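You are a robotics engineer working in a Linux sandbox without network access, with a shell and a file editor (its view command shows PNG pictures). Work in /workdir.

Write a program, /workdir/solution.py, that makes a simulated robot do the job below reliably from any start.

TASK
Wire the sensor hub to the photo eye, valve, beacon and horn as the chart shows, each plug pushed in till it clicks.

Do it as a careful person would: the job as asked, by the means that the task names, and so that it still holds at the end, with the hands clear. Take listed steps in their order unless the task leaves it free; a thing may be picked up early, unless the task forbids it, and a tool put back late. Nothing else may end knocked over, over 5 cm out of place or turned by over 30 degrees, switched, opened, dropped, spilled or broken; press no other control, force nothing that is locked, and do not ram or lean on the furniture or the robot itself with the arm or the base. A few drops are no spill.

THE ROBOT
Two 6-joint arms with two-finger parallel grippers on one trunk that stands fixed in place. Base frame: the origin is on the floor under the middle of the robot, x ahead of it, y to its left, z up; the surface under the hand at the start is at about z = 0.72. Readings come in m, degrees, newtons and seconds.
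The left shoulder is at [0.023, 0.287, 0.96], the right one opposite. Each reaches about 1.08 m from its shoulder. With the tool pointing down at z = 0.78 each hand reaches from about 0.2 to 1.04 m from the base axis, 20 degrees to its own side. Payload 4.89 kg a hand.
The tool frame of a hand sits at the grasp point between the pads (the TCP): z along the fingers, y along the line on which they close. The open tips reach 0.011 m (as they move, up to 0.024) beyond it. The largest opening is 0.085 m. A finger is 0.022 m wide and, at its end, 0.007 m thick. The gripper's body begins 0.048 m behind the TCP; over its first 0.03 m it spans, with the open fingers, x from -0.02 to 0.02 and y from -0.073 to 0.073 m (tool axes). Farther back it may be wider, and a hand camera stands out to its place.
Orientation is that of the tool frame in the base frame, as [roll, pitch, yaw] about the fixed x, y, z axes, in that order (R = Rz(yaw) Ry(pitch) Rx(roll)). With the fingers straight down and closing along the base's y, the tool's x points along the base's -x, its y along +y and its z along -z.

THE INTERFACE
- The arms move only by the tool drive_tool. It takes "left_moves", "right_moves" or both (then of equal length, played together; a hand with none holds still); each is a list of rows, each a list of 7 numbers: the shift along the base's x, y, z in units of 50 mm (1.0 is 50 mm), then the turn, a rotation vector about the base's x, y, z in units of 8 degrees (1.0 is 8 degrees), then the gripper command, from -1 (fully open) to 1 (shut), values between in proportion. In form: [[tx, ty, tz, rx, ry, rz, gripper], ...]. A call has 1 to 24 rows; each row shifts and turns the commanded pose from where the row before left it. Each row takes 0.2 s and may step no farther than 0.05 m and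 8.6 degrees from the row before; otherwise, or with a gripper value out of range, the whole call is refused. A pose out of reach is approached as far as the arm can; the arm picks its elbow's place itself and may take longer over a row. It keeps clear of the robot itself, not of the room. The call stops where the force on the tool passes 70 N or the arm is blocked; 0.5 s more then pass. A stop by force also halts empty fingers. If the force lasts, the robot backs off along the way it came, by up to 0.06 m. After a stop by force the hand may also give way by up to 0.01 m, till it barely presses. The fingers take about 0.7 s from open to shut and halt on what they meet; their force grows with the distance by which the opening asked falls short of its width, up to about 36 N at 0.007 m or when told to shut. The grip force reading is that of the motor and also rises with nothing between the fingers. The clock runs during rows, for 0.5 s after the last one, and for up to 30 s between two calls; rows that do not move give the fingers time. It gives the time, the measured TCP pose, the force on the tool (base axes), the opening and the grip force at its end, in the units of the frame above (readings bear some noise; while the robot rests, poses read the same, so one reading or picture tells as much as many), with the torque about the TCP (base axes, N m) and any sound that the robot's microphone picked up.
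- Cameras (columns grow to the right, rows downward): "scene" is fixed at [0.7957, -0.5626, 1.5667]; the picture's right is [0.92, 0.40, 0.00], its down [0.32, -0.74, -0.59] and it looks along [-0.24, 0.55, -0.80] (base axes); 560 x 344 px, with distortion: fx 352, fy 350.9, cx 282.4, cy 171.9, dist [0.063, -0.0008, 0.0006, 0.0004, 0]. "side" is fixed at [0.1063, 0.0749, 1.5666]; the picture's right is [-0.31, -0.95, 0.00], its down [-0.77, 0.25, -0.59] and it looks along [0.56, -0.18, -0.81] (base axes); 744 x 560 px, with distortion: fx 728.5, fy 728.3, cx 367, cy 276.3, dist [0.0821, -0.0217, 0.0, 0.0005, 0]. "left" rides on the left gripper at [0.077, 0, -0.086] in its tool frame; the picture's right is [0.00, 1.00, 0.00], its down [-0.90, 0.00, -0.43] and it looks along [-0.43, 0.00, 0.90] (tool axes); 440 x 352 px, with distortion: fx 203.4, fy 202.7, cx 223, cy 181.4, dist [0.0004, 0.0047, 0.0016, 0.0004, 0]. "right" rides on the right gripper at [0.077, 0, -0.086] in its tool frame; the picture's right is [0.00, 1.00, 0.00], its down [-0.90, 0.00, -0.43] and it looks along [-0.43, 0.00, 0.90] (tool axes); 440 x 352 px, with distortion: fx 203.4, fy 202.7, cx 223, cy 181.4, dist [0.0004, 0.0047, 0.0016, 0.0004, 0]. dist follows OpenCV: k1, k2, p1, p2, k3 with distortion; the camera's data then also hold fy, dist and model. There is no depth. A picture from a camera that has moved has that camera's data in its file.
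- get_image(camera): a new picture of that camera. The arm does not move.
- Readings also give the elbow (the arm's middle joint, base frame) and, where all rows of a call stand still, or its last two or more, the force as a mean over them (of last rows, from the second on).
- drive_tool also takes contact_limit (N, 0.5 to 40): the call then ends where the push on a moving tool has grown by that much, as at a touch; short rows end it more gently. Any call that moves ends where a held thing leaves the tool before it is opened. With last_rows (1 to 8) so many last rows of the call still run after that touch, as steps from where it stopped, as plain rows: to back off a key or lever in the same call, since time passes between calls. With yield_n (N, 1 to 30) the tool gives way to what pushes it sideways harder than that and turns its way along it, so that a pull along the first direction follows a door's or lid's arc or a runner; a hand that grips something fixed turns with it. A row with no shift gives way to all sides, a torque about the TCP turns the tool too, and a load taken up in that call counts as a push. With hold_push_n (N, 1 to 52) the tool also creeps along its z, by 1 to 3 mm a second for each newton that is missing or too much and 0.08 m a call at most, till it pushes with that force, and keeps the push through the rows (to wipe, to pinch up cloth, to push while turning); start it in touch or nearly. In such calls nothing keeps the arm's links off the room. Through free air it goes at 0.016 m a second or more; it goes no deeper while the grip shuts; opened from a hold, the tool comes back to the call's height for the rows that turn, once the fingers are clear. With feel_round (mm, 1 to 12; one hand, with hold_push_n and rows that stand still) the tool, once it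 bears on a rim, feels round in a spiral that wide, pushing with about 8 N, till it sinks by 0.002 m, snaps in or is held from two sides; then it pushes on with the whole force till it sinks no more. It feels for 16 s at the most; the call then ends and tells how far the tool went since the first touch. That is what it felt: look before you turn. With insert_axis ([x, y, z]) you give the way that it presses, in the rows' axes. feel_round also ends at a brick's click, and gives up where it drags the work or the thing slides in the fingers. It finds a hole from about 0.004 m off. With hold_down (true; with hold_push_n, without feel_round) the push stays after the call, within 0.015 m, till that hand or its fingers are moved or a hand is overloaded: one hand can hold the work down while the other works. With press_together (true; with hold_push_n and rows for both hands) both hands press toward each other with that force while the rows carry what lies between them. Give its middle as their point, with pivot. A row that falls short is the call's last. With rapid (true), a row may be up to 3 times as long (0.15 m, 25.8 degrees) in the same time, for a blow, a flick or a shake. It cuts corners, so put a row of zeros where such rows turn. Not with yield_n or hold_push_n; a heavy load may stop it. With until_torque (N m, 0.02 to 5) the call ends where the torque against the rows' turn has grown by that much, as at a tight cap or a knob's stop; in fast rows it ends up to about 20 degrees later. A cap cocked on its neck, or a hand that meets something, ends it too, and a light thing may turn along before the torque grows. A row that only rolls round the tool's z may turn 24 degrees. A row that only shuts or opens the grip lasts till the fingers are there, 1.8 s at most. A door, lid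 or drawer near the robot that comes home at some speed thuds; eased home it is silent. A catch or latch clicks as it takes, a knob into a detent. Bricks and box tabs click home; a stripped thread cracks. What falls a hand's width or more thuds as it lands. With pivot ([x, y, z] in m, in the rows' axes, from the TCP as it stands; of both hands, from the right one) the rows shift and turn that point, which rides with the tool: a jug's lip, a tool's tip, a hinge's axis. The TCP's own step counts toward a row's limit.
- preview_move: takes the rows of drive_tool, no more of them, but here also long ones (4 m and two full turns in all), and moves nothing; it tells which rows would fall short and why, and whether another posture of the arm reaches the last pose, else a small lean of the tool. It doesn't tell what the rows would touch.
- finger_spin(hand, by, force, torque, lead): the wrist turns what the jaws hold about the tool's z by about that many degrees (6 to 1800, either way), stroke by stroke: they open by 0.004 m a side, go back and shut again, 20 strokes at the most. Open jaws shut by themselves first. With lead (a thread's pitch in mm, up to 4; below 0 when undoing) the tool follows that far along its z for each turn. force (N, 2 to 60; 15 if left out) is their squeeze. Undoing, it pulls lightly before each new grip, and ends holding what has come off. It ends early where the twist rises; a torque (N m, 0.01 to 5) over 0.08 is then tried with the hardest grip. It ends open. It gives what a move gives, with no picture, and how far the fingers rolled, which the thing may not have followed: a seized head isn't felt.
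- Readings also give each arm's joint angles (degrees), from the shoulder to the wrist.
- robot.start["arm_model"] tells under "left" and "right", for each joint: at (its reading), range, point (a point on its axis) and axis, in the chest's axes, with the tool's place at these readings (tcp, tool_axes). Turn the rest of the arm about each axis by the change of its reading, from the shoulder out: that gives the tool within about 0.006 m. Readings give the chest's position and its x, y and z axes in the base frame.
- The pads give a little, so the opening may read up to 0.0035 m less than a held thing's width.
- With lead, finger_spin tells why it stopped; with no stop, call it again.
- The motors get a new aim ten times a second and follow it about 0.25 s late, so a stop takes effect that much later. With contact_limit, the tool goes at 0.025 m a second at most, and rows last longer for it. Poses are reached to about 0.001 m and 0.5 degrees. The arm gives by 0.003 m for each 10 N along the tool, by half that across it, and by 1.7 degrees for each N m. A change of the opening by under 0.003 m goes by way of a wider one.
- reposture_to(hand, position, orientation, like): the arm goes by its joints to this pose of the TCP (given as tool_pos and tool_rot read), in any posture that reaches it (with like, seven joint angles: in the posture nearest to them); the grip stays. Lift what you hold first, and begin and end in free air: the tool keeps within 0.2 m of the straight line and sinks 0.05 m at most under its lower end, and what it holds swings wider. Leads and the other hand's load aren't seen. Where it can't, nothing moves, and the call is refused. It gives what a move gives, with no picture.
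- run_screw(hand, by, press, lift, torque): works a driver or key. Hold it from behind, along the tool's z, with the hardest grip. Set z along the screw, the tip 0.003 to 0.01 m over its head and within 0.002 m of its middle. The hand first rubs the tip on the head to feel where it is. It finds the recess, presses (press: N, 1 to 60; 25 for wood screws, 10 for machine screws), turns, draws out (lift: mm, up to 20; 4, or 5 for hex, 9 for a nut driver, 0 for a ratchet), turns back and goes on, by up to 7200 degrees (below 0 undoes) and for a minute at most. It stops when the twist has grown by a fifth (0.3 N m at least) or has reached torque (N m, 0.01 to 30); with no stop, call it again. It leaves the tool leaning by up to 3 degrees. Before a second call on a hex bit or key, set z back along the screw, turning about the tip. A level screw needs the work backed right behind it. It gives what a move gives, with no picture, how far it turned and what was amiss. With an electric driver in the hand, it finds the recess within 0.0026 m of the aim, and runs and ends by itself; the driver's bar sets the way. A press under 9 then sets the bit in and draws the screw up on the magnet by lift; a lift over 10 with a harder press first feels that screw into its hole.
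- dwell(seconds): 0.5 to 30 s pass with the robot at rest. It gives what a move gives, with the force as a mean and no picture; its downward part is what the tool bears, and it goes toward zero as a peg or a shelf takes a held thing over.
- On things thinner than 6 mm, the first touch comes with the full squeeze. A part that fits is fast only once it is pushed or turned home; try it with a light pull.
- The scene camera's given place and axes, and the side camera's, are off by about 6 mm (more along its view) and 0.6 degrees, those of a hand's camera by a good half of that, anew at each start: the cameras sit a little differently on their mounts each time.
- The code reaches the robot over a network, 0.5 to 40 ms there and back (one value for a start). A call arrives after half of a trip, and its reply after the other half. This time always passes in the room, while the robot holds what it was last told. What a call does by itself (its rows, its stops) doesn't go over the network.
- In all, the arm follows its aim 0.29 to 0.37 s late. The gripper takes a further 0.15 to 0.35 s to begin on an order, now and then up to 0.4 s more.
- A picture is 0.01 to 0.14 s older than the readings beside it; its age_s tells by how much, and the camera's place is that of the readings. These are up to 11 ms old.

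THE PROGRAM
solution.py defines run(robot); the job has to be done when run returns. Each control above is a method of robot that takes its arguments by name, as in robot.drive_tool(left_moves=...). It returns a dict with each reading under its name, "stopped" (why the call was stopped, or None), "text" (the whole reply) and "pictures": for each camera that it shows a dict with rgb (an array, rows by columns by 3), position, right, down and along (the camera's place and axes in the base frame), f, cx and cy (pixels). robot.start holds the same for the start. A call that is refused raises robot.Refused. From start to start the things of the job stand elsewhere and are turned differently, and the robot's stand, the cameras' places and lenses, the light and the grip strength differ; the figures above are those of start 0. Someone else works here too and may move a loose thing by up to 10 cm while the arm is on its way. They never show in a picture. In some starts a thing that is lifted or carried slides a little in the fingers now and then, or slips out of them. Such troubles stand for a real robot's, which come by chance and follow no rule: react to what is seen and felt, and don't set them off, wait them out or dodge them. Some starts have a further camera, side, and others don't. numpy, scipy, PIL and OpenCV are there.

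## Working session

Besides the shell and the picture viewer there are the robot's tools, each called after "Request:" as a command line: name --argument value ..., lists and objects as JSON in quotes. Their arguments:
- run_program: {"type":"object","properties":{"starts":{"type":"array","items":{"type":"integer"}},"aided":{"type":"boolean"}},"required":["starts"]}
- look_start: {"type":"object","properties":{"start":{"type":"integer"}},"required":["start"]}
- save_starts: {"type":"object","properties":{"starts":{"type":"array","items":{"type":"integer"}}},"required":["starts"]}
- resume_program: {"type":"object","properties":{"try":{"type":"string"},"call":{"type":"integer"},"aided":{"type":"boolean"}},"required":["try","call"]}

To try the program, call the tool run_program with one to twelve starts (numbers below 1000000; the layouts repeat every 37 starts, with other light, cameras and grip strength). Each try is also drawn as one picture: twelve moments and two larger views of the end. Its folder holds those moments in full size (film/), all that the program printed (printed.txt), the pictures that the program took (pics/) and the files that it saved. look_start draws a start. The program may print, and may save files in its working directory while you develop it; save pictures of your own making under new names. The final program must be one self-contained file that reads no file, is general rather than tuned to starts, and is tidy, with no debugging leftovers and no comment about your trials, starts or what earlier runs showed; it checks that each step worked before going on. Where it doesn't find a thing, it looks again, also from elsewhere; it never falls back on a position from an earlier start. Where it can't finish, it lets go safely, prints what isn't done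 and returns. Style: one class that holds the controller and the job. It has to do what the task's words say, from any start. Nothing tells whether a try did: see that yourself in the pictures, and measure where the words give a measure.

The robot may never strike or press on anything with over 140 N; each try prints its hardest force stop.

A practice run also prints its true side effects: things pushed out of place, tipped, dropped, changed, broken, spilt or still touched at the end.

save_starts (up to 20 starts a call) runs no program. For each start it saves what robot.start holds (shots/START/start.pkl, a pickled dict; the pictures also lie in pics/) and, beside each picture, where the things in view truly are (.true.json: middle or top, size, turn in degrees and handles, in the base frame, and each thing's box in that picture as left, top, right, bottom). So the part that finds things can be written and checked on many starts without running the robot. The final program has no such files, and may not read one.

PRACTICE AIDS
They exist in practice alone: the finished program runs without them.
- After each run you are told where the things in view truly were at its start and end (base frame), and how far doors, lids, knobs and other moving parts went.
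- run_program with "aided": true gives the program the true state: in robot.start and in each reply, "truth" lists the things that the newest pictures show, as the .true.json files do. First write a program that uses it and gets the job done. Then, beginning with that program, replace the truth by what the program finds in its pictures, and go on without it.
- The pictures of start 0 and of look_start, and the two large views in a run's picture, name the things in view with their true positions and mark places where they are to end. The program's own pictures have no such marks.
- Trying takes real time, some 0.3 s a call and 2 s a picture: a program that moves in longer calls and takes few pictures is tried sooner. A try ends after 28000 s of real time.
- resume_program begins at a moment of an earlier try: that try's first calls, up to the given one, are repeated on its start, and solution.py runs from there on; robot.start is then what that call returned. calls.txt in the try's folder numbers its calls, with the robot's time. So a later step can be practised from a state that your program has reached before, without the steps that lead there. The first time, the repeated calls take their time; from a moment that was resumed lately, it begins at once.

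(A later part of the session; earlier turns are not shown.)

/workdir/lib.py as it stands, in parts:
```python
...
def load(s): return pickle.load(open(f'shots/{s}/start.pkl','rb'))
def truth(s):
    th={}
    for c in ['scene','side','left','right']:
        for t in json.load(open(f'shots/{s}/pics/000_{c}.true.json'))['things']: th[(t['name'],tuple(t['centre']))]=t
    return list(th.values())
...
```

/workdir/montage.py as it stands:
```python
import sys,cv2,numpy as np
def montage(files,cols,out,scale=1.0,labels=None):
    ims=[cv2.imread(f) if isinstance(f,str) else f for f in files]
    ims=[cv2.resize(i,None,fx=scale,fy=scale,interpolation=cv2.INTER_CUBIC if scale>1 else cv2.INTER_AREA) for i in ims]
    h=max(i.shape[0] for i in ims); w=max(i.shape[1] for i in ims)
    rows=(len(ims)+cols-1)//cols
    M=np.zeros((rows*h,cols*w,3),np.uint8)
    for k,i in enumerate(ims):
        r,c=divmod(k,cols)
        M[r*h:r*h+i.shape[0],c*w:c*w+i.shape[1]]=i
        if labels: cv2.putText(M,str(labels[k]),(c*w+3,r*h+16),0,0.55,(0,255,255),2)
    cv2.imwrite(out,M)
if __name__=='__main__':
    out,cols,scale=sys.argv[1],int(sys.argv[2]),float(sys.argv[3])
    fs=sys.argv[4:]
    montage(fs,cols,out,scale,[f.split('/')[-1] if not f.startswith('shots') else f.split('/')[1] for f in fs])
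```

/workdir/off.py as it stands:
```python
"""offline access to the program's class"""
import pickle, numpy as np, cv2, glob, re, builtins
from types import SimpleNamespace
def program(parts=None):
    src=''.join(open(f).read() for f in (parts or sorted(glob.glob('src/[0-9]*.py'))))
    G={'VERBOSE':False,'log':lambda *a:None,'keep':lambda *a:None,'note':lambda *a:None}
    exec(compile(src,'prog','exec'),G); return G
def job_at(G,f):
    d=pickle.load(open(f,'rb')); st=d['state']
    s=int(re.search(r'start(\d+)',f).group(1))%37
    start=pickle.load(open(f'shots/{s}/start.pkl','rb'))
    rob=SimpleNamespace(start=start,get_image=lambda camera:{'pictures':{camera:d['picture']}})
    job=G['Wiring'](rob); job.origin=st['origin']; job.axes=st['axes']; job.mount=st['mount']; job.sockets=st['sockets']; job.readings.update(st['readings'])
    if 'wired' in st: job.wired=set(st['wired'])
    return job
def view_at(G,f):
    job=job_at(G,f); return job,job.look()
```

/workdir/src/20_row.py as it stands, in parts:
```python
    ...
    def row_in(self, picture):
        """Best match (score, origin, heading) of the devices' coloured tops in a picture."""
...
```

View /tmp/a.png

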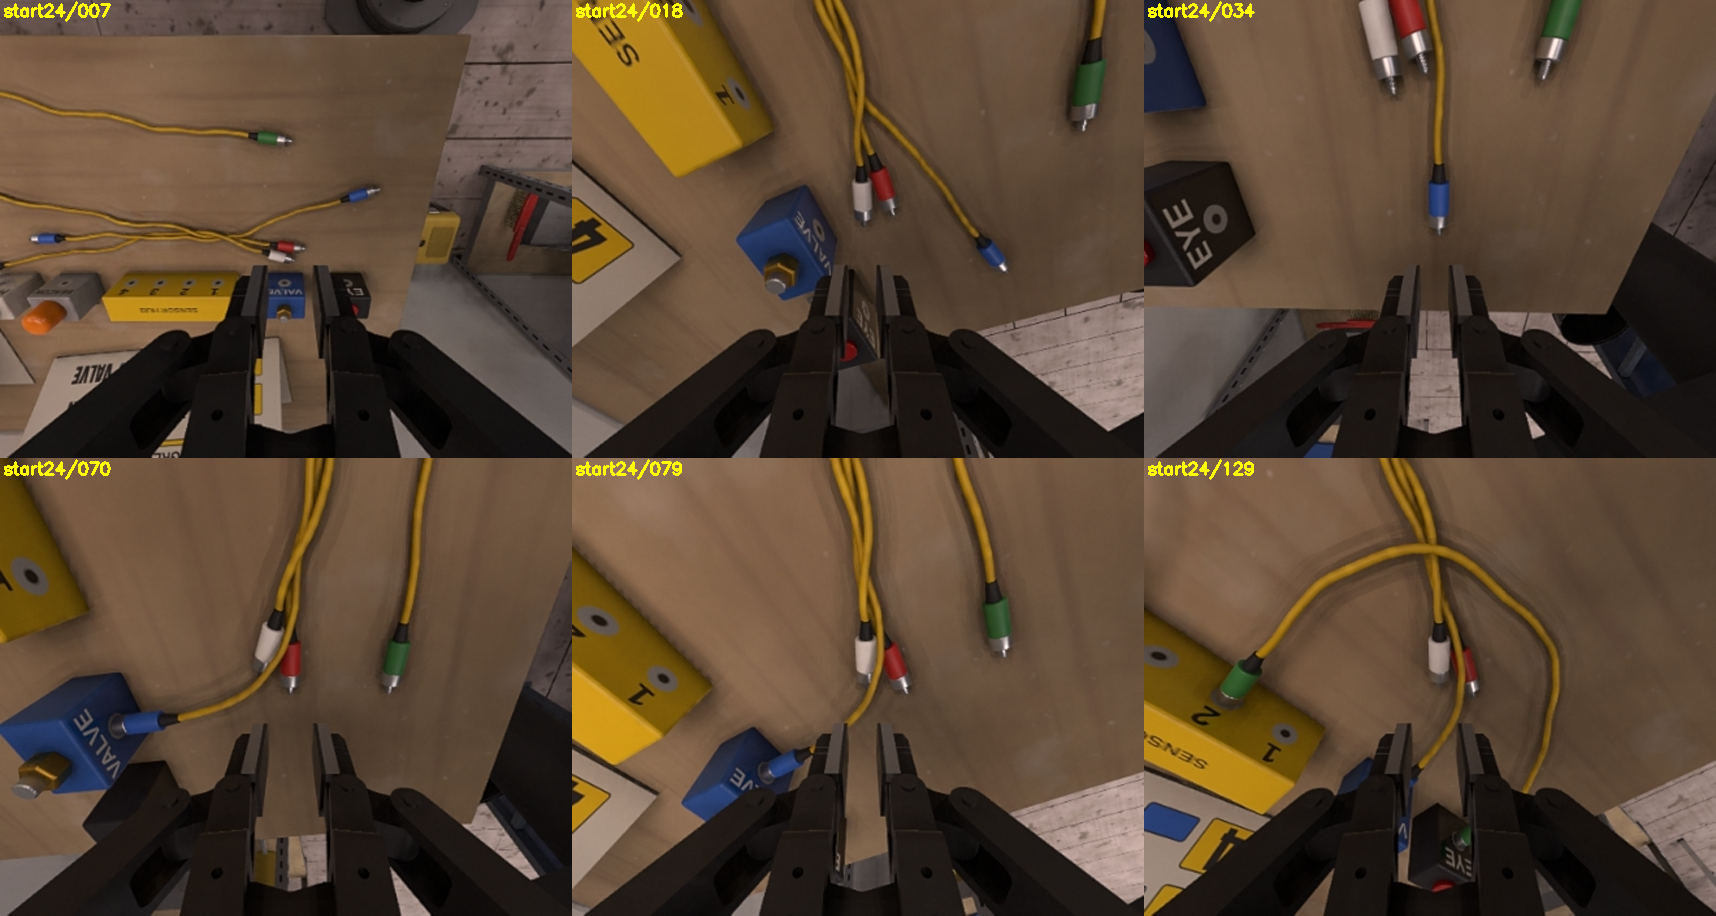

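```bash
cd /workdir && awk '/^VIEW 66/,/^VIEW 68/' runs/012_start0/log.txt | cut -c1-170 | head -40; ls runs/012_start0 | grep -v -E "view|draw"; grep -h "^seated" runs/012_start{0,12,19}/log.txt | head -40
```

```text
VIEW 66
drive 489.0 [109.2 -95.8  99.9] [ 0.4 -0.1  0. ] 0.022  
VIEW 67
inspect white [ 112.6 -112.     8.8] 352.6 4.0 0.69
  flat [ 112.6 -112.     7. ] 352.6 0.0 0.65
drive 493.5 [ 111.6 -110.6   81. ] [ 0.1  0.4 -0.4] 0.022  
drive 495.5 [ 110.7 -111.4   45.3] [ 0.5 -0.6 -0.4] 0.022  
drive 497.3 [ 110.9 -110.9   34.5] [ 1.   1.  -0.3] 0.022 stopped in row 6 (right hand): the force on the tool changed by as muc 
take 9.3 -3.8 3 0
nudge [ -3.6 -27.8   0. ]
drive 498.1 [ 110.8 -110.8   35.7] [-0.3 -0.   0.2] 0.022  
drive 500.0 [ 110.8 -111.5   35.4] [ 0.6  0.1 -0.4] 0.0161  
drive 501.5 [ 110.2 -120.    35.3] [-0.8  2.1  0.6] 0.0165 stopped in row 5 (right hand): the force on the tool changed by as muc 
drive 502.8 [ 110.3 -119.8   35.2] [ 0.8  0.2 -0.4] 0.022  
drive 504.0 [ 109.2 -119.5  119.2] [ 0.5  4.3 -5.1] 0.023  
SETBACK
drive 508.0 [ 169.1 -152.6  257.8] [-0.9 -0.8 -0.4] 0.0219  ['heard: pop']
VIEW 68
calls.txt
film
film.png
log.txt
pics
printed.txt
solution.py
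seated beacon [-0.  -0.  -0.3] 90 0.0
seated port 1 [ 0.4 -2.  -0.1] 90 0.87
seated eye [ 3.9 -2.4 -0. ] 100 0.88
seated port 2 [ 0.2 -3.3 -0.1] 91 0.85
seated horn [-1.8 -1.2  0. ] 82 0.7
seated port 3 [ 0.8 -0.7  0. ] 90 0.84
seated valve [ 0.4 -1.9 -0. ] 90 0.8
seated port 4 [ 0.1 -1.7 -0. ] 89 0.8
seated beacon [-0.  -2.1 -0.1] 89 0.88
seated port 1 [-0.1 -2.2 -0.1] 90 0.88
seated eye [ 2.  -2.1 -0.1] 97 0.88
seated port 2 [ 1.  -3.5 -0.1] 93 0.85
seated horn [-2.1 -1.3  0. ] 82 0.87
seated port 3 [-0.2 -0.6  0. ] 89 0.83
seated valve [-0.2 -1.7 -0. ] 91 0.82
seated port 4 [-0.  -1.8 -0. ] 88 0.81
seated beacon [-0.4 -2.4 -0.1] 91 0.82
seated port 1 [ 0.3 -2.5 -0.1] 92 0.83
seated eye [-0.  -2.5 -0.1] 90 0.9
seated port 2 [ 0.1 -2.5 -0.1] 89 0.89
seated port 3 [ 0.2 -1.3 -0.1] 90 0.86
seated horn [ 0.2 -0.7  0. ] 89 0.84
seated valve [-0.2 -2.2 -0. ] 91 0.84
seated port 4 [ 0.5 -1.9 -0.1] 90 0.82
seated beacon [ 0.2 -1.6 -0.1] 91 0.87
seated port 1 [ 0.2 -1.7 -0.1] 92 0.86
seated eye [-0.  -1.2 -0.1] 90 0.9
seated port 2 [-0.4 -1.6 -0.1] 88 0.68
seated port 3 [ 1.  -4.4 -0. ] 91 0.84
seated horn [-2.  -0.5  0. ] 81 0.9
seated valve [ 2.9 -3.4 -0. ] 96 0.87
seated port 4 [ 0.1  0.1 -0.3] 89 0.0
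seated beacon [-0.2 -1.6 -0.1] 90 0.87
seated port 1 [-0.  -1.8 -0.1] 92 0.87
seated eye [-0.2 -1.1 -0.1] 90 0.92
seated port 2 [-0.3 -1.7 -0.1] 89 0.86
seated port 3 [ 0.3 -0.4 -0.1] 90 0.85
seated horn [-1.3 -0.7  0. ] 85 0.89
seated valve [ 0.7 18.6  0. ] 90 0.0
seated port 4 [ 0.3 -1.2 -0.1] 90 0.87
```

```bash
cd /workdir && python - <<'E'
import pickle
d=pickle.load(open('runs/012_start0/view067.pkl','rb'))
print(d['state']['readings']['text'])
print([k for k in d['state']['readings']])
E
tail -5 runs/012_start0/calls.txt | cut -c1-250; ls runs/012_start0/film
```

```text
clock: 489.0
left_tool_pos: [0.3287, 0.421, 1.1809]
left_tool_rot: [-180.0, 0.0, 180.0]
left_wrist_force: [-0.2, -0.2, -0.6]
left_mean force: [-0.41, 0.07, 0.08]
left_wrist_torque: [0.02, 0.02, 0.0]
left_width: 0.0853
left_grip_force: 0.1
left_joint angles: [-30.1, -34.7, 0.0, 107.9, 73.2, 90.0, -30.1]
left_elbow: [-0.147, 0.2932, 1.308]
right_tool_pos: [0.7264, -0.1353, 0.82]
right_tool_rot: [179.8, 25.0, 56.5]
right_wrist_force: [0.2, -0.4, 0.0]
right_mean force: [-0.18, 0.13, -0.5]
right_wrist_torque: [0.01, 0.02, 0.02]
right_width: 0.022
right_grip_force: 0.0
right_joint angles: [17.7, 53.3, 0.0, 57.7, 91.2, 105.6, 143.9]
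right_elbow: [0.3839, -0.3096, 1.2152]
right joints allow a turn about the tool's z of: [30.0, -320.0]
chest position: [0.0, 0.0, 0.9601]
chest axes: [[1.0, 0.0, 0.0], [0.0, 1.0, 0.0], [0.0, 0.0, 1.0]]
['stopped', 'text', 'clock', 'left_tool_pos', 'left_tool_rot', 'left_wrist_force', 'left_wrist_torque', 'left_width', 'left_grip_force', 'left_joint angles', 'left_elbow', 'right_tool_pos', 'right_tool_rot', 'right_wrist_force', 'right_wrist_torque', 'right_width', 'right_grip_force', 'right_joint angles', 'right_elbow', 'chest position', 'chest axes', 'arm_model', "left joints allow a turn about the tool's z of", 'left_mean force', 'right_mean force', "right joints allow a turn about the tool's z of", 'stopped in row 8 (right hand)', 'stopped in row 7 (right hand)', 'heard', 'stopped in row 14 (right hand)', 'stopped in row 13 (right hand)']
379 774.3 s drive_tool
380 774.3 s get_image
381 776.4 s drive_tool
382 776.4 s get_image
383 782.1 s drive_tool
00_0s.png
01_23s.png
02_65s.png
03_94s.png
04_121s.png
05_156s.png
06_241s.png
07_315s.png
08_404s.png
09_500s.png
10_691s.png
11_782s.png
```

```bash
cd /workdir && cat t_plan.py | head -50; cat lib.py | head -40
```

```text
import os,sys,time
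from off import *
from montage import montage
np.set_printoptions(precision=1,suppress=True,linewidth=200)
G=program(); ims=[]
for s in [1,2,3,4,8,14,19,20,24,35]:
    views=[]
    for k in (7,8,9):
        job,v=view_at(G,f'runs/008_start{s}/view{k:03d}.pkl'); job.add_cues(v); views.append(v)
    it=iter([views[0],views[2]]); job.look_at=lambda *a:next(it)
    t=time.time(); _,loose=job.survey(False); t1=time.time(); task=job.next_task(loose); print(s,'first',task[0].colour,task[1],round(t1-t,1),round(time.time()-t1,1))
    cables=job.plan_of(views,'cable',0.003); im=np.dstack([cables*120]*3).astype(np.uint8)
    px=lambda p:tuple(((p[:2]-G['PLAN_CORNER'])*1000).round().astype(int).tolist())
    allp=[p for ps in loose.values() for p in ps]
    for b in sum(G['FITTINGS'].values(),[]): cv2.rectangle(im,px(np.array([b[0],b[2]])),px(np.array([b[1],b[3]])),(90,60,0),1)
    for c,ps in loose.items():
        for p,sock in job.sockets_for(ps,c):
            others=[o for o in allp if o is not p]
            g=job.plug_grip(p,sock,others); col=dict(red=(0,0,255),green=(0,200,0),blue=(255,80,0),white=(255,255,255))[c]
            cv2.line(im,px(p.centre-.02*p.axis),px(p.centre+.02*p.axis),col,9)
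            if g: print('   ',c,sock,p.centre[:2]*1000,'lean',round(g.lean),'roll',g.roll,'cost',round(g.cost,2)); continue
            t=time.time(); path=job.trace(cables,p); room=job.room_beside(cables,path,others); g=job.cable_grip(path,cables,room)
            cv2.polylines(im,[np.array([px(q) for q in path])],False,col,1)
            fp=next(job.free_places(p,path[-1],room,sock),None)
            print('   ',c,sock,p.centre[:2]*1000,'CABLE',g and (round(g.lever*1000),round(g.heading),g.lean),fp,round(time.time()-t,1))
            if g: a=G['direction'](g.heading+90)*0.014; cv2.line(im,px(g.spot-a),px(g.spot+a),(0,255,255),3)
            if fp: a=G['direction'](fp[1])*0.02; cv2.arrowedLine(im,px(fp[0]-a),px(fp[0]+a),col,2)
    ims.append(im[::-1][:380].copy())
montage(ims,2,'v/a.png',1.0,[1,2,3,4,8,14,19,20,24,35])
import numpy as np, cv2, json, pickle
from scipy.spatial.transform import Rotation as Rot
np.set_printoptions(precision=4,suppress=True,linewidth=160)
class Cam:
    def __init__(s,p):
        s.rgb=p.get('rgb'); s.pos=np.array(p['position'],float)
        s.R=np.array([p['right'],p['down'],p['along']],float)
        s.K=np.array([[p['f'],0,p['cx']],[0,p.get('fy',p['f']),p['cy']],[0,0,1.]])
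        s.dist=np.array(p.get('dist',[0]*5),float)
    def project(s,P):
        P=np.asarray(P,float); c=(P-s.pos)@s.R.T
        z=np.maximum(c[...,2],1e-4); x=c[...,0]/z; y=c[...,1]/z
        r2=np.minimum(x*x+y*y,4); k1,k2,p1,p2,k3=s.dist
        g=1+k1*r2+k2*r2*r2+k3*r2**3
        xd=x*g+2*p1*x*y+p2*(r2+2*x*x); yd=y*g+p1*(r2+2*y*y)+2*p2*x*y
        return np.stack([s.K[0,0]*xd+s.K[0,2],s.K[1,1]*yd+s.K[1,2]],-1)
    def ray(s,uv):
        uv=np.asarray(uv,float); n=cv2.undistortPoints(uv.reshape(-1,1,2),s.K,s.dist).reshape(uv.shape)
        d=np.concatenate([n,np.ones(n.shape[:-1]+(1,))],-1)@s.R
        return d/np.linalg.norm(d,axis=-1,keepdims=True)
    def on_z(s,uv,z):
        d=s.ray(uv); return s.pos+d*((z-s.pos[2])/d[...,2])[...,None]
    def patch(s,o,a,b,na,nb):
        "o + col*a + row*b"
        P=np.asarray(o)+np.arange(na)[None,:,None]*np.asarray(a)+np.arange(nb)[:,None,None]*np.asarray(b)
        uv=s.project(P).astype(np.float32)
        return cv2.remap(s.rgb,uv[...,0],uv[...,1],cv2.INTER_CUBIC)
def load(s): return pickle.load(open(f'shots/{s}/start.pkl','rb'))
def truth(s):
    th={}
    for c in ['scene','side','left','right']:
        for t in json.load(open(f'shots/{s}/pics/000_{c}.true.json'))['things']: th[(t['name'],tuple(t['centre']))]=t
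    return list(th.values())
def loadpic(f):
    p=json.load(open(f.replace('.png','.json'))); p['rgb']=cv2.imread(f)[...,::-1].copy(); return p
def save(f,rgb,scale=1):
    if scale!=1: rgb=cv2.resize(rgb,None,fx=scale,fy=scale,interpolation=cv2.INTER_CUBIC)
    cv2.imwrite(f,rgb[...,::-1] if rgb.ndim==3 else rgb)
def tri(cams,uvs):
    A=np.zeros((3,3));b=np.zeros(3)
```

```bash
cd /workdir && cat > lay.py <<'E'
import pickle,glob,json,numpy as np,cv2
from lib import truth
from montage import montage
def Rz(a): a=np.radians(a); return np.array([[np.cos(a),-np.sin(a),0],[np.sin(a),np.cos(a),0],[0,0,1]])
def frame0():
    st=pickle.load(open('runs/012_start0/view010.pkl','rb'))['state']
    ch=[t for t in truth(0) if t['name']=='wiring chart'][0]
    R=Rz(ch['yaw']); return (st['origin']-ch['centre'])@R, R.T@st['axes']
O,A=frame0()
def frame(s):
    ch=[t for t in truth(s%37) if t['name']=='wiring chart'][0]
    R=Rz(ch['yaw']); return ch['centre']+R@O, R@A
COL=dict(red=(0,0,255),green=(0,200,0),blue=(255,80,0),white=(255,255,255))
if __name__=='__main__':
  ims=[]
  for s in range(37):
    o,a=frame(s); th=truth(s); im=np.zeros((170,380,3),np.uint8)+40
    px=lambda p:(int((p[0]+0.38)*500),int((0.03-p[1])*500))
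    for x in (-250,-160,-63,-21,21,63,160,250): cv2.circle(im,px((x/1000,0)),3,(0,255,255),-1)
    out=[]
    for c in COL:
        ld=[t for t in th if t['name']==f'lead with {c} plugs']; pl=[(np.array(t['centre'])-o)@a for t in th if t['name']==f'{c} plug']
        if not ld or len(pl)<2: out.append(c+'?'); continue
        cs=(np.array(ld[0]['corners'])-o)@a
        pl.sort(key=lambda p:p[0]); hs=[]
        for p in pl:
            e=cs[np.argmin(np.linalg.norm(cs-p,axis=1))]; ax=(p-e)/np.linalg.norm(p-e); hs.append(np.degrees(np.arctan2(ax[1],ax[0])))
            cv2.arrowedLine(im,px(p-0.025*ax),px(p+0.025*ax),COL[c],2,tipLength=0.3)
        cv2.line(im,px(pl[0]),px(pl[1]),tuple(v//2 for v in COL[c]),1)
        out.append(f'{hs[0]%360:.0f}/{hs[1]:.0f}')
    print(s,out,end='; '); ims.append(im)
  montage(ims,5,'/tmp/a.png',1.0,list(range(37)))
E
python lay.py
```

```text
0 ['182/5', '272/-11', '173/-7', '188/-16']; 1 ['186/10', '186/6', '180/1', '191/11']; Traceback (most recent call last):
  File "/workdir/lay.py", line 17, in <module>
    o,a=frame(s); th=truth(s); im=np.zeros((170,380,3),np.uint8)+40
        ~~~~~^^^
  File "/workdir/lay.py", line 11, in frame
    ch=[t for t in truth(s%37) if t['name']=='wiring chart'][0]
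       ~~~~~~~~~~~~~~~~~~~~~~~~~~~~~~~~~~~~~~~~~~~~~~~~~~~~~^^^
IndexError: list index out of range
```

View /tmp/a.png

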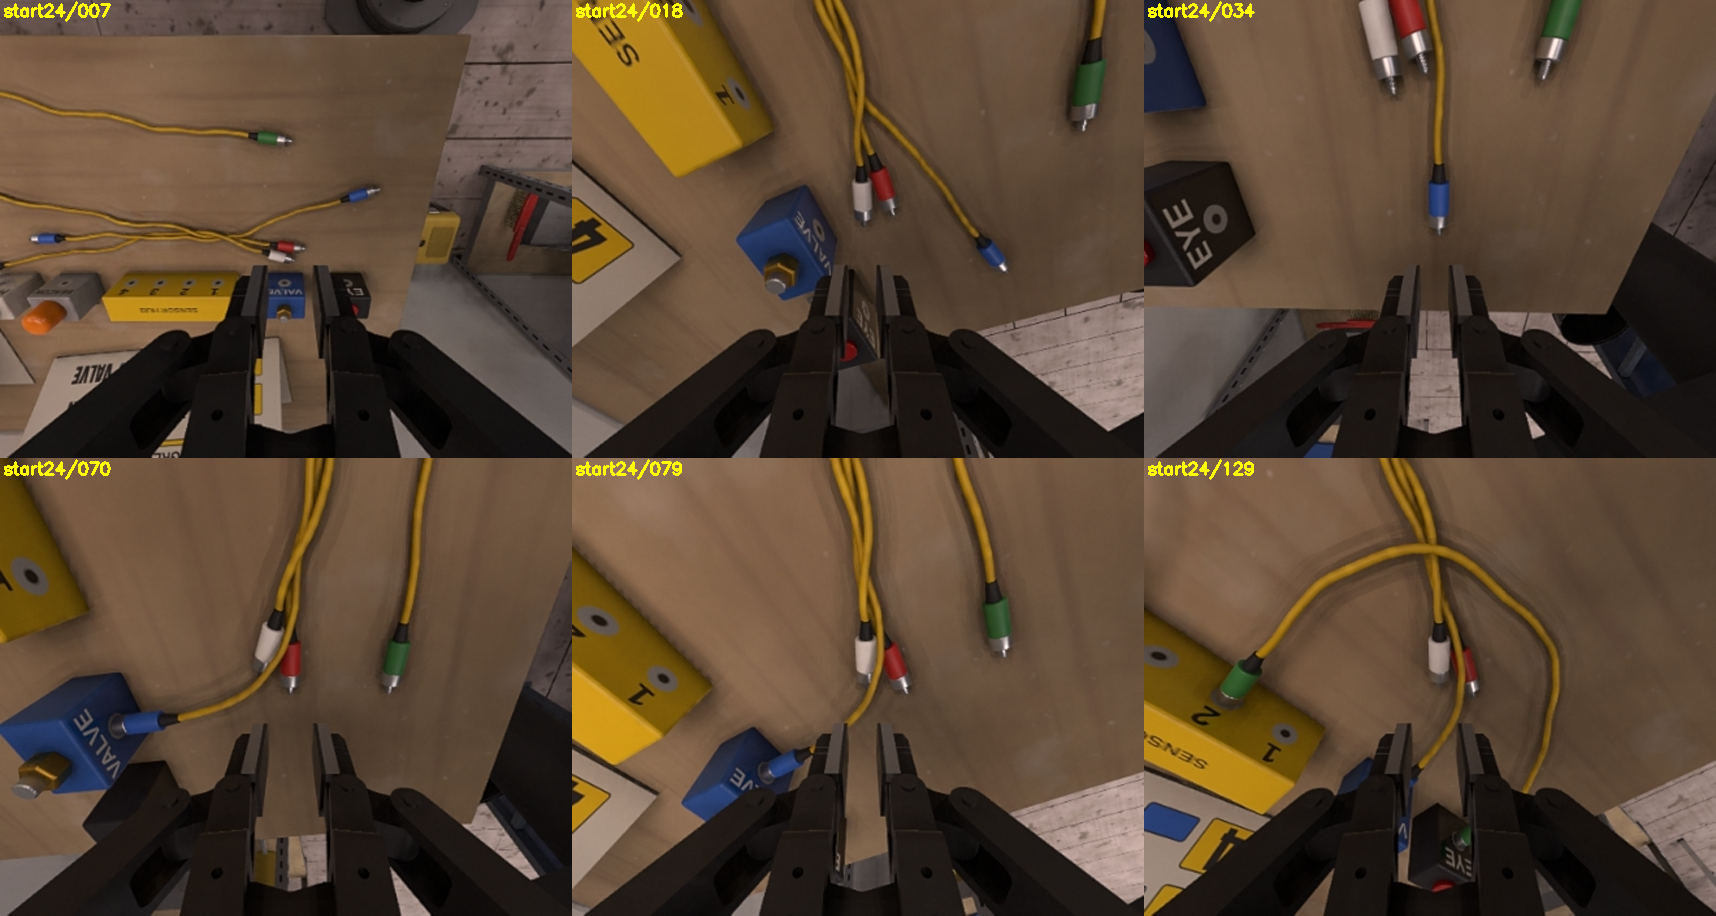

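```bash
cd /workdir && python - <<'E'
import re
s=open('lay.py').read()
s=s[:s.index('def frame0')]+'''import os
def frames():
    if os.path.exists('frames.pkl'): return pickle.load(open('frames.pkl','rb'))
    from off import program
    from types import SimpleNamespace
    G=program(); F={}
    for s in range(37):
        st=pickle.load(open(f'shots/{s}/start.pkl','rb')); job=G['Wiring'](SimpleNamespace(start=st))
        sc={k:job.row_in(p) for k,p in st['pictures'].items()}; print(s,{k:round(float(v[0]),1) for k,v in sc.items()},end=' ')
        _,o,h=max(sc.values(),key=lambda m:m[0]); F[s]=(o,Rz(h))
    pickle.dump(F,open('frames.pkl','wb')); return F
F=frames()
def frame(s): return F[s%37]
'''+s[s.index('COL='):]
open('lay.py','w').write(s)
E
python lay.py
```

```text
0 {'scene': 3.4, 'right': 3.0, 'left': 2.5, 'side': 3.7} 1 {'scene': 3.6, 'right': 1.2, 'left': 3.5, 'side': 3.7} 2 {'scene': 3.6, 'right': 2.4, 'left': 2.3, 'side': 3.4} 3 {'scene': 3.4, 'right': 2.5, 'left': 3.2, 'side': 3.5} 4 {'scene': 3.7, 'right': 2.5, 'left': 2.6, 'side': 3.4} 5 {'scene': 3.2, 'right': 1.9, 'left': 3.2, 'side': 3.5} 6 {'scene': 3.6, 'right': 2.0, 'left': 2.2, 'side': 3.6} 7 {'scene': 3.4, 'right': 1.4, 'left': 1.5, 'side': 3.7} 8 {'scene': 3.2, 'right': 2.8, 'left': 2.7, 'side': 3.7} 9 {'scene': 3.6, 'right': 2.7, 'left': 2.7, 'side': 3.6} 10 {'scene': 3.6, 'right': 1.8, 'left': 3.4, 'side': 3.5} 11 {'scene': 3.4, 'right': 2.5, 'left': 2.4, 'side': 3.6} 12 {'scene': 3.4, 'right': 3.0, 'left': 2.6, 'side': 3.7} 13 {'scene': 3.6, 'right': 2.0, 'left': 2.9, 'side': 3.5} 14 {'scene': 3.6, 'right': 1.8, 'left': 3.4, 'side': 3.7} 15 {'scene': 3.6, 'right': 1.9, 'left': 1.4, 'side': 3.3} 16 {'scene': 3.6, 'right': 3.2, 'left': 1.6, 'side': 3.4} 17 {'scene': 3.4, 'right': 2.2, 'left':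 3.4, 'side': 3.6} 18 {'scene': 3.5, 'right': 2.9, 'left': 2.8, 'side': 3.5} 19 {'scene': 3.6, 'right': 2.0, 'left': 1.7, 'side': 3.6} 20 {'scene': 3.6, 'right': 2.8, 'left': 2.4, 'side': 3.5} 21 {'scene': 3.3, 'right': 2.0, 'left': 3.3, 'side': 3.5} 22 {'scene': 3.6, 'right': 2.4, 'left': 1.0, 'side': 3.2} 23 {'scene': 3.5, 'right': 3.4, 'left': 2.7, 'side': 3.6} 24 {'scene': 3.6, 'right': 3.1, 'left': 2.8, 'side': 3.5} 25 {'scene': 3.5, 'right': 2.7, 'left': 3.3, 'side': 3.7} 26 {'scene': 3.5, 'right': 3.0, 'left': 2.7, 'side': 3.5} 27 {'scene': 3.3, 'right': 2.3, 'left': 3.7, 'side': 3.5} 28 {'scene': 3.4, 'right': 2.6, 'left': 3.6, 'side': 3.7} 29 {'scene': 3.6, 'right': 3.5, 'left': 2.0, 'side': 3.5} 30 {'scene': 3.7, 'right': 1.7, 'left': 1.7, 'side': 3.4} 31 {'scene': 3.5, 'right': 2.0, 'left': 2.7, 'side': 3.6} 32 {'scene': 3.3, 'right': 2.3, 'left': 3.1, 'side': 3.7} 33 {'scene': 3.6, 'right': 1.7, 'left': 3.5, 'side': 3.5} 34 {'scene': 3.6, 'right': 1.9, 'left': 3.3, 'side': 3.5} 35 {'scene': 3.2, 'right': 1.2, 'left': 3.1, 'side': 3.9} 36 {'scene': 3.3, 'right': 2.2, 'left': 1.6, 'side': 3.6} 0 ['181/4', '271/-12', '172/-8', '187/-17']; 1 ['175/-1', '175/-5', '169/-10', '180/0']; 2 ['181/1', '177/-3', '177/-3', '171/-9']; 3 ['175/-7', '180/0', '185/5', '182/2']; 4 ['187/-1', '177/-1', '187/9', '181/11']; 5 ['179/-1', '190/7', '166/-13', '179/-1']; 6 ['181/-1', '187/4', '176/-4', '179/-1']; 7 ['169/-4', '177/-4', '179/1', '179/4']; 8 ['192/12', '163/-19', '179/1', '181/-20']; 9 ['171/-11', '178/-2', '178/24', '183/-9']; 10 ['174/-6', '187/6', '181/1', '181/-3']; 11 ['172/-8', '179/-1', '176/-4', '177/-6']; 12 ['175/-6', '182/2', '182/-57', '190/10']; 13 ['177/-9', '164/-11', '177/-6', '181/1']; 14 ['163/-16', '177/-3', '171/-14', '182/4']; 15 ['174/-8', '174/-6',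 '176/-17', '187/2']; 16 ['193/13', '177/-4', '174/-14', '177/-6']; 17 ['186/9', '189/7', '186/17', '179/1']; 18 ['167/-8', '175/-5', '172/-8', '177/-16']; 19 ['150/-3', '174/-6', '161/30', '181/-145']; 20 ['180/0', '157/-14', '169/-11', '180/16']; 21 ['194/13', '201/8', '189/12', '179/-3']; 22 ['155/-7', '177/1', '181/-3', '177/-6']; 23 ['180/-2', '171/10', '183/3', '180/0']; 24 ['169/-13', '169/-11', '193/-1', '156/8']; 25 ['208/14', '174/-6', '173/-8', '176/-4']; 26 ['171/-9', '171/-2', '171/-11', '182/5']; 27 ['176/-3', '176/-3', '187/-14', '174/-12']; 28 ['169/-11', '172/-9', '177/-4', '174/-4']; 29 ['177/-32', '184/5', '189/10', '172/-8']; 30 ['179/-1', '170/-10', '172/-14', '175/-3']; 31 ['167/-10', '174/-5', '175/-26', '180/-1']; 32 ['182/2', '180/2', '175/-5', '182/2']; 33 ['175/-5', '177/-5', '175/-5', '179/-5']; 34 ['181/17', '184/2', '171/-25', '174/-6']; 35 ['174/-5', '190/12', '167/61', '179/0']; 36 ['174/-6', '181/-3', '169/-11', '169/-12']; 
```

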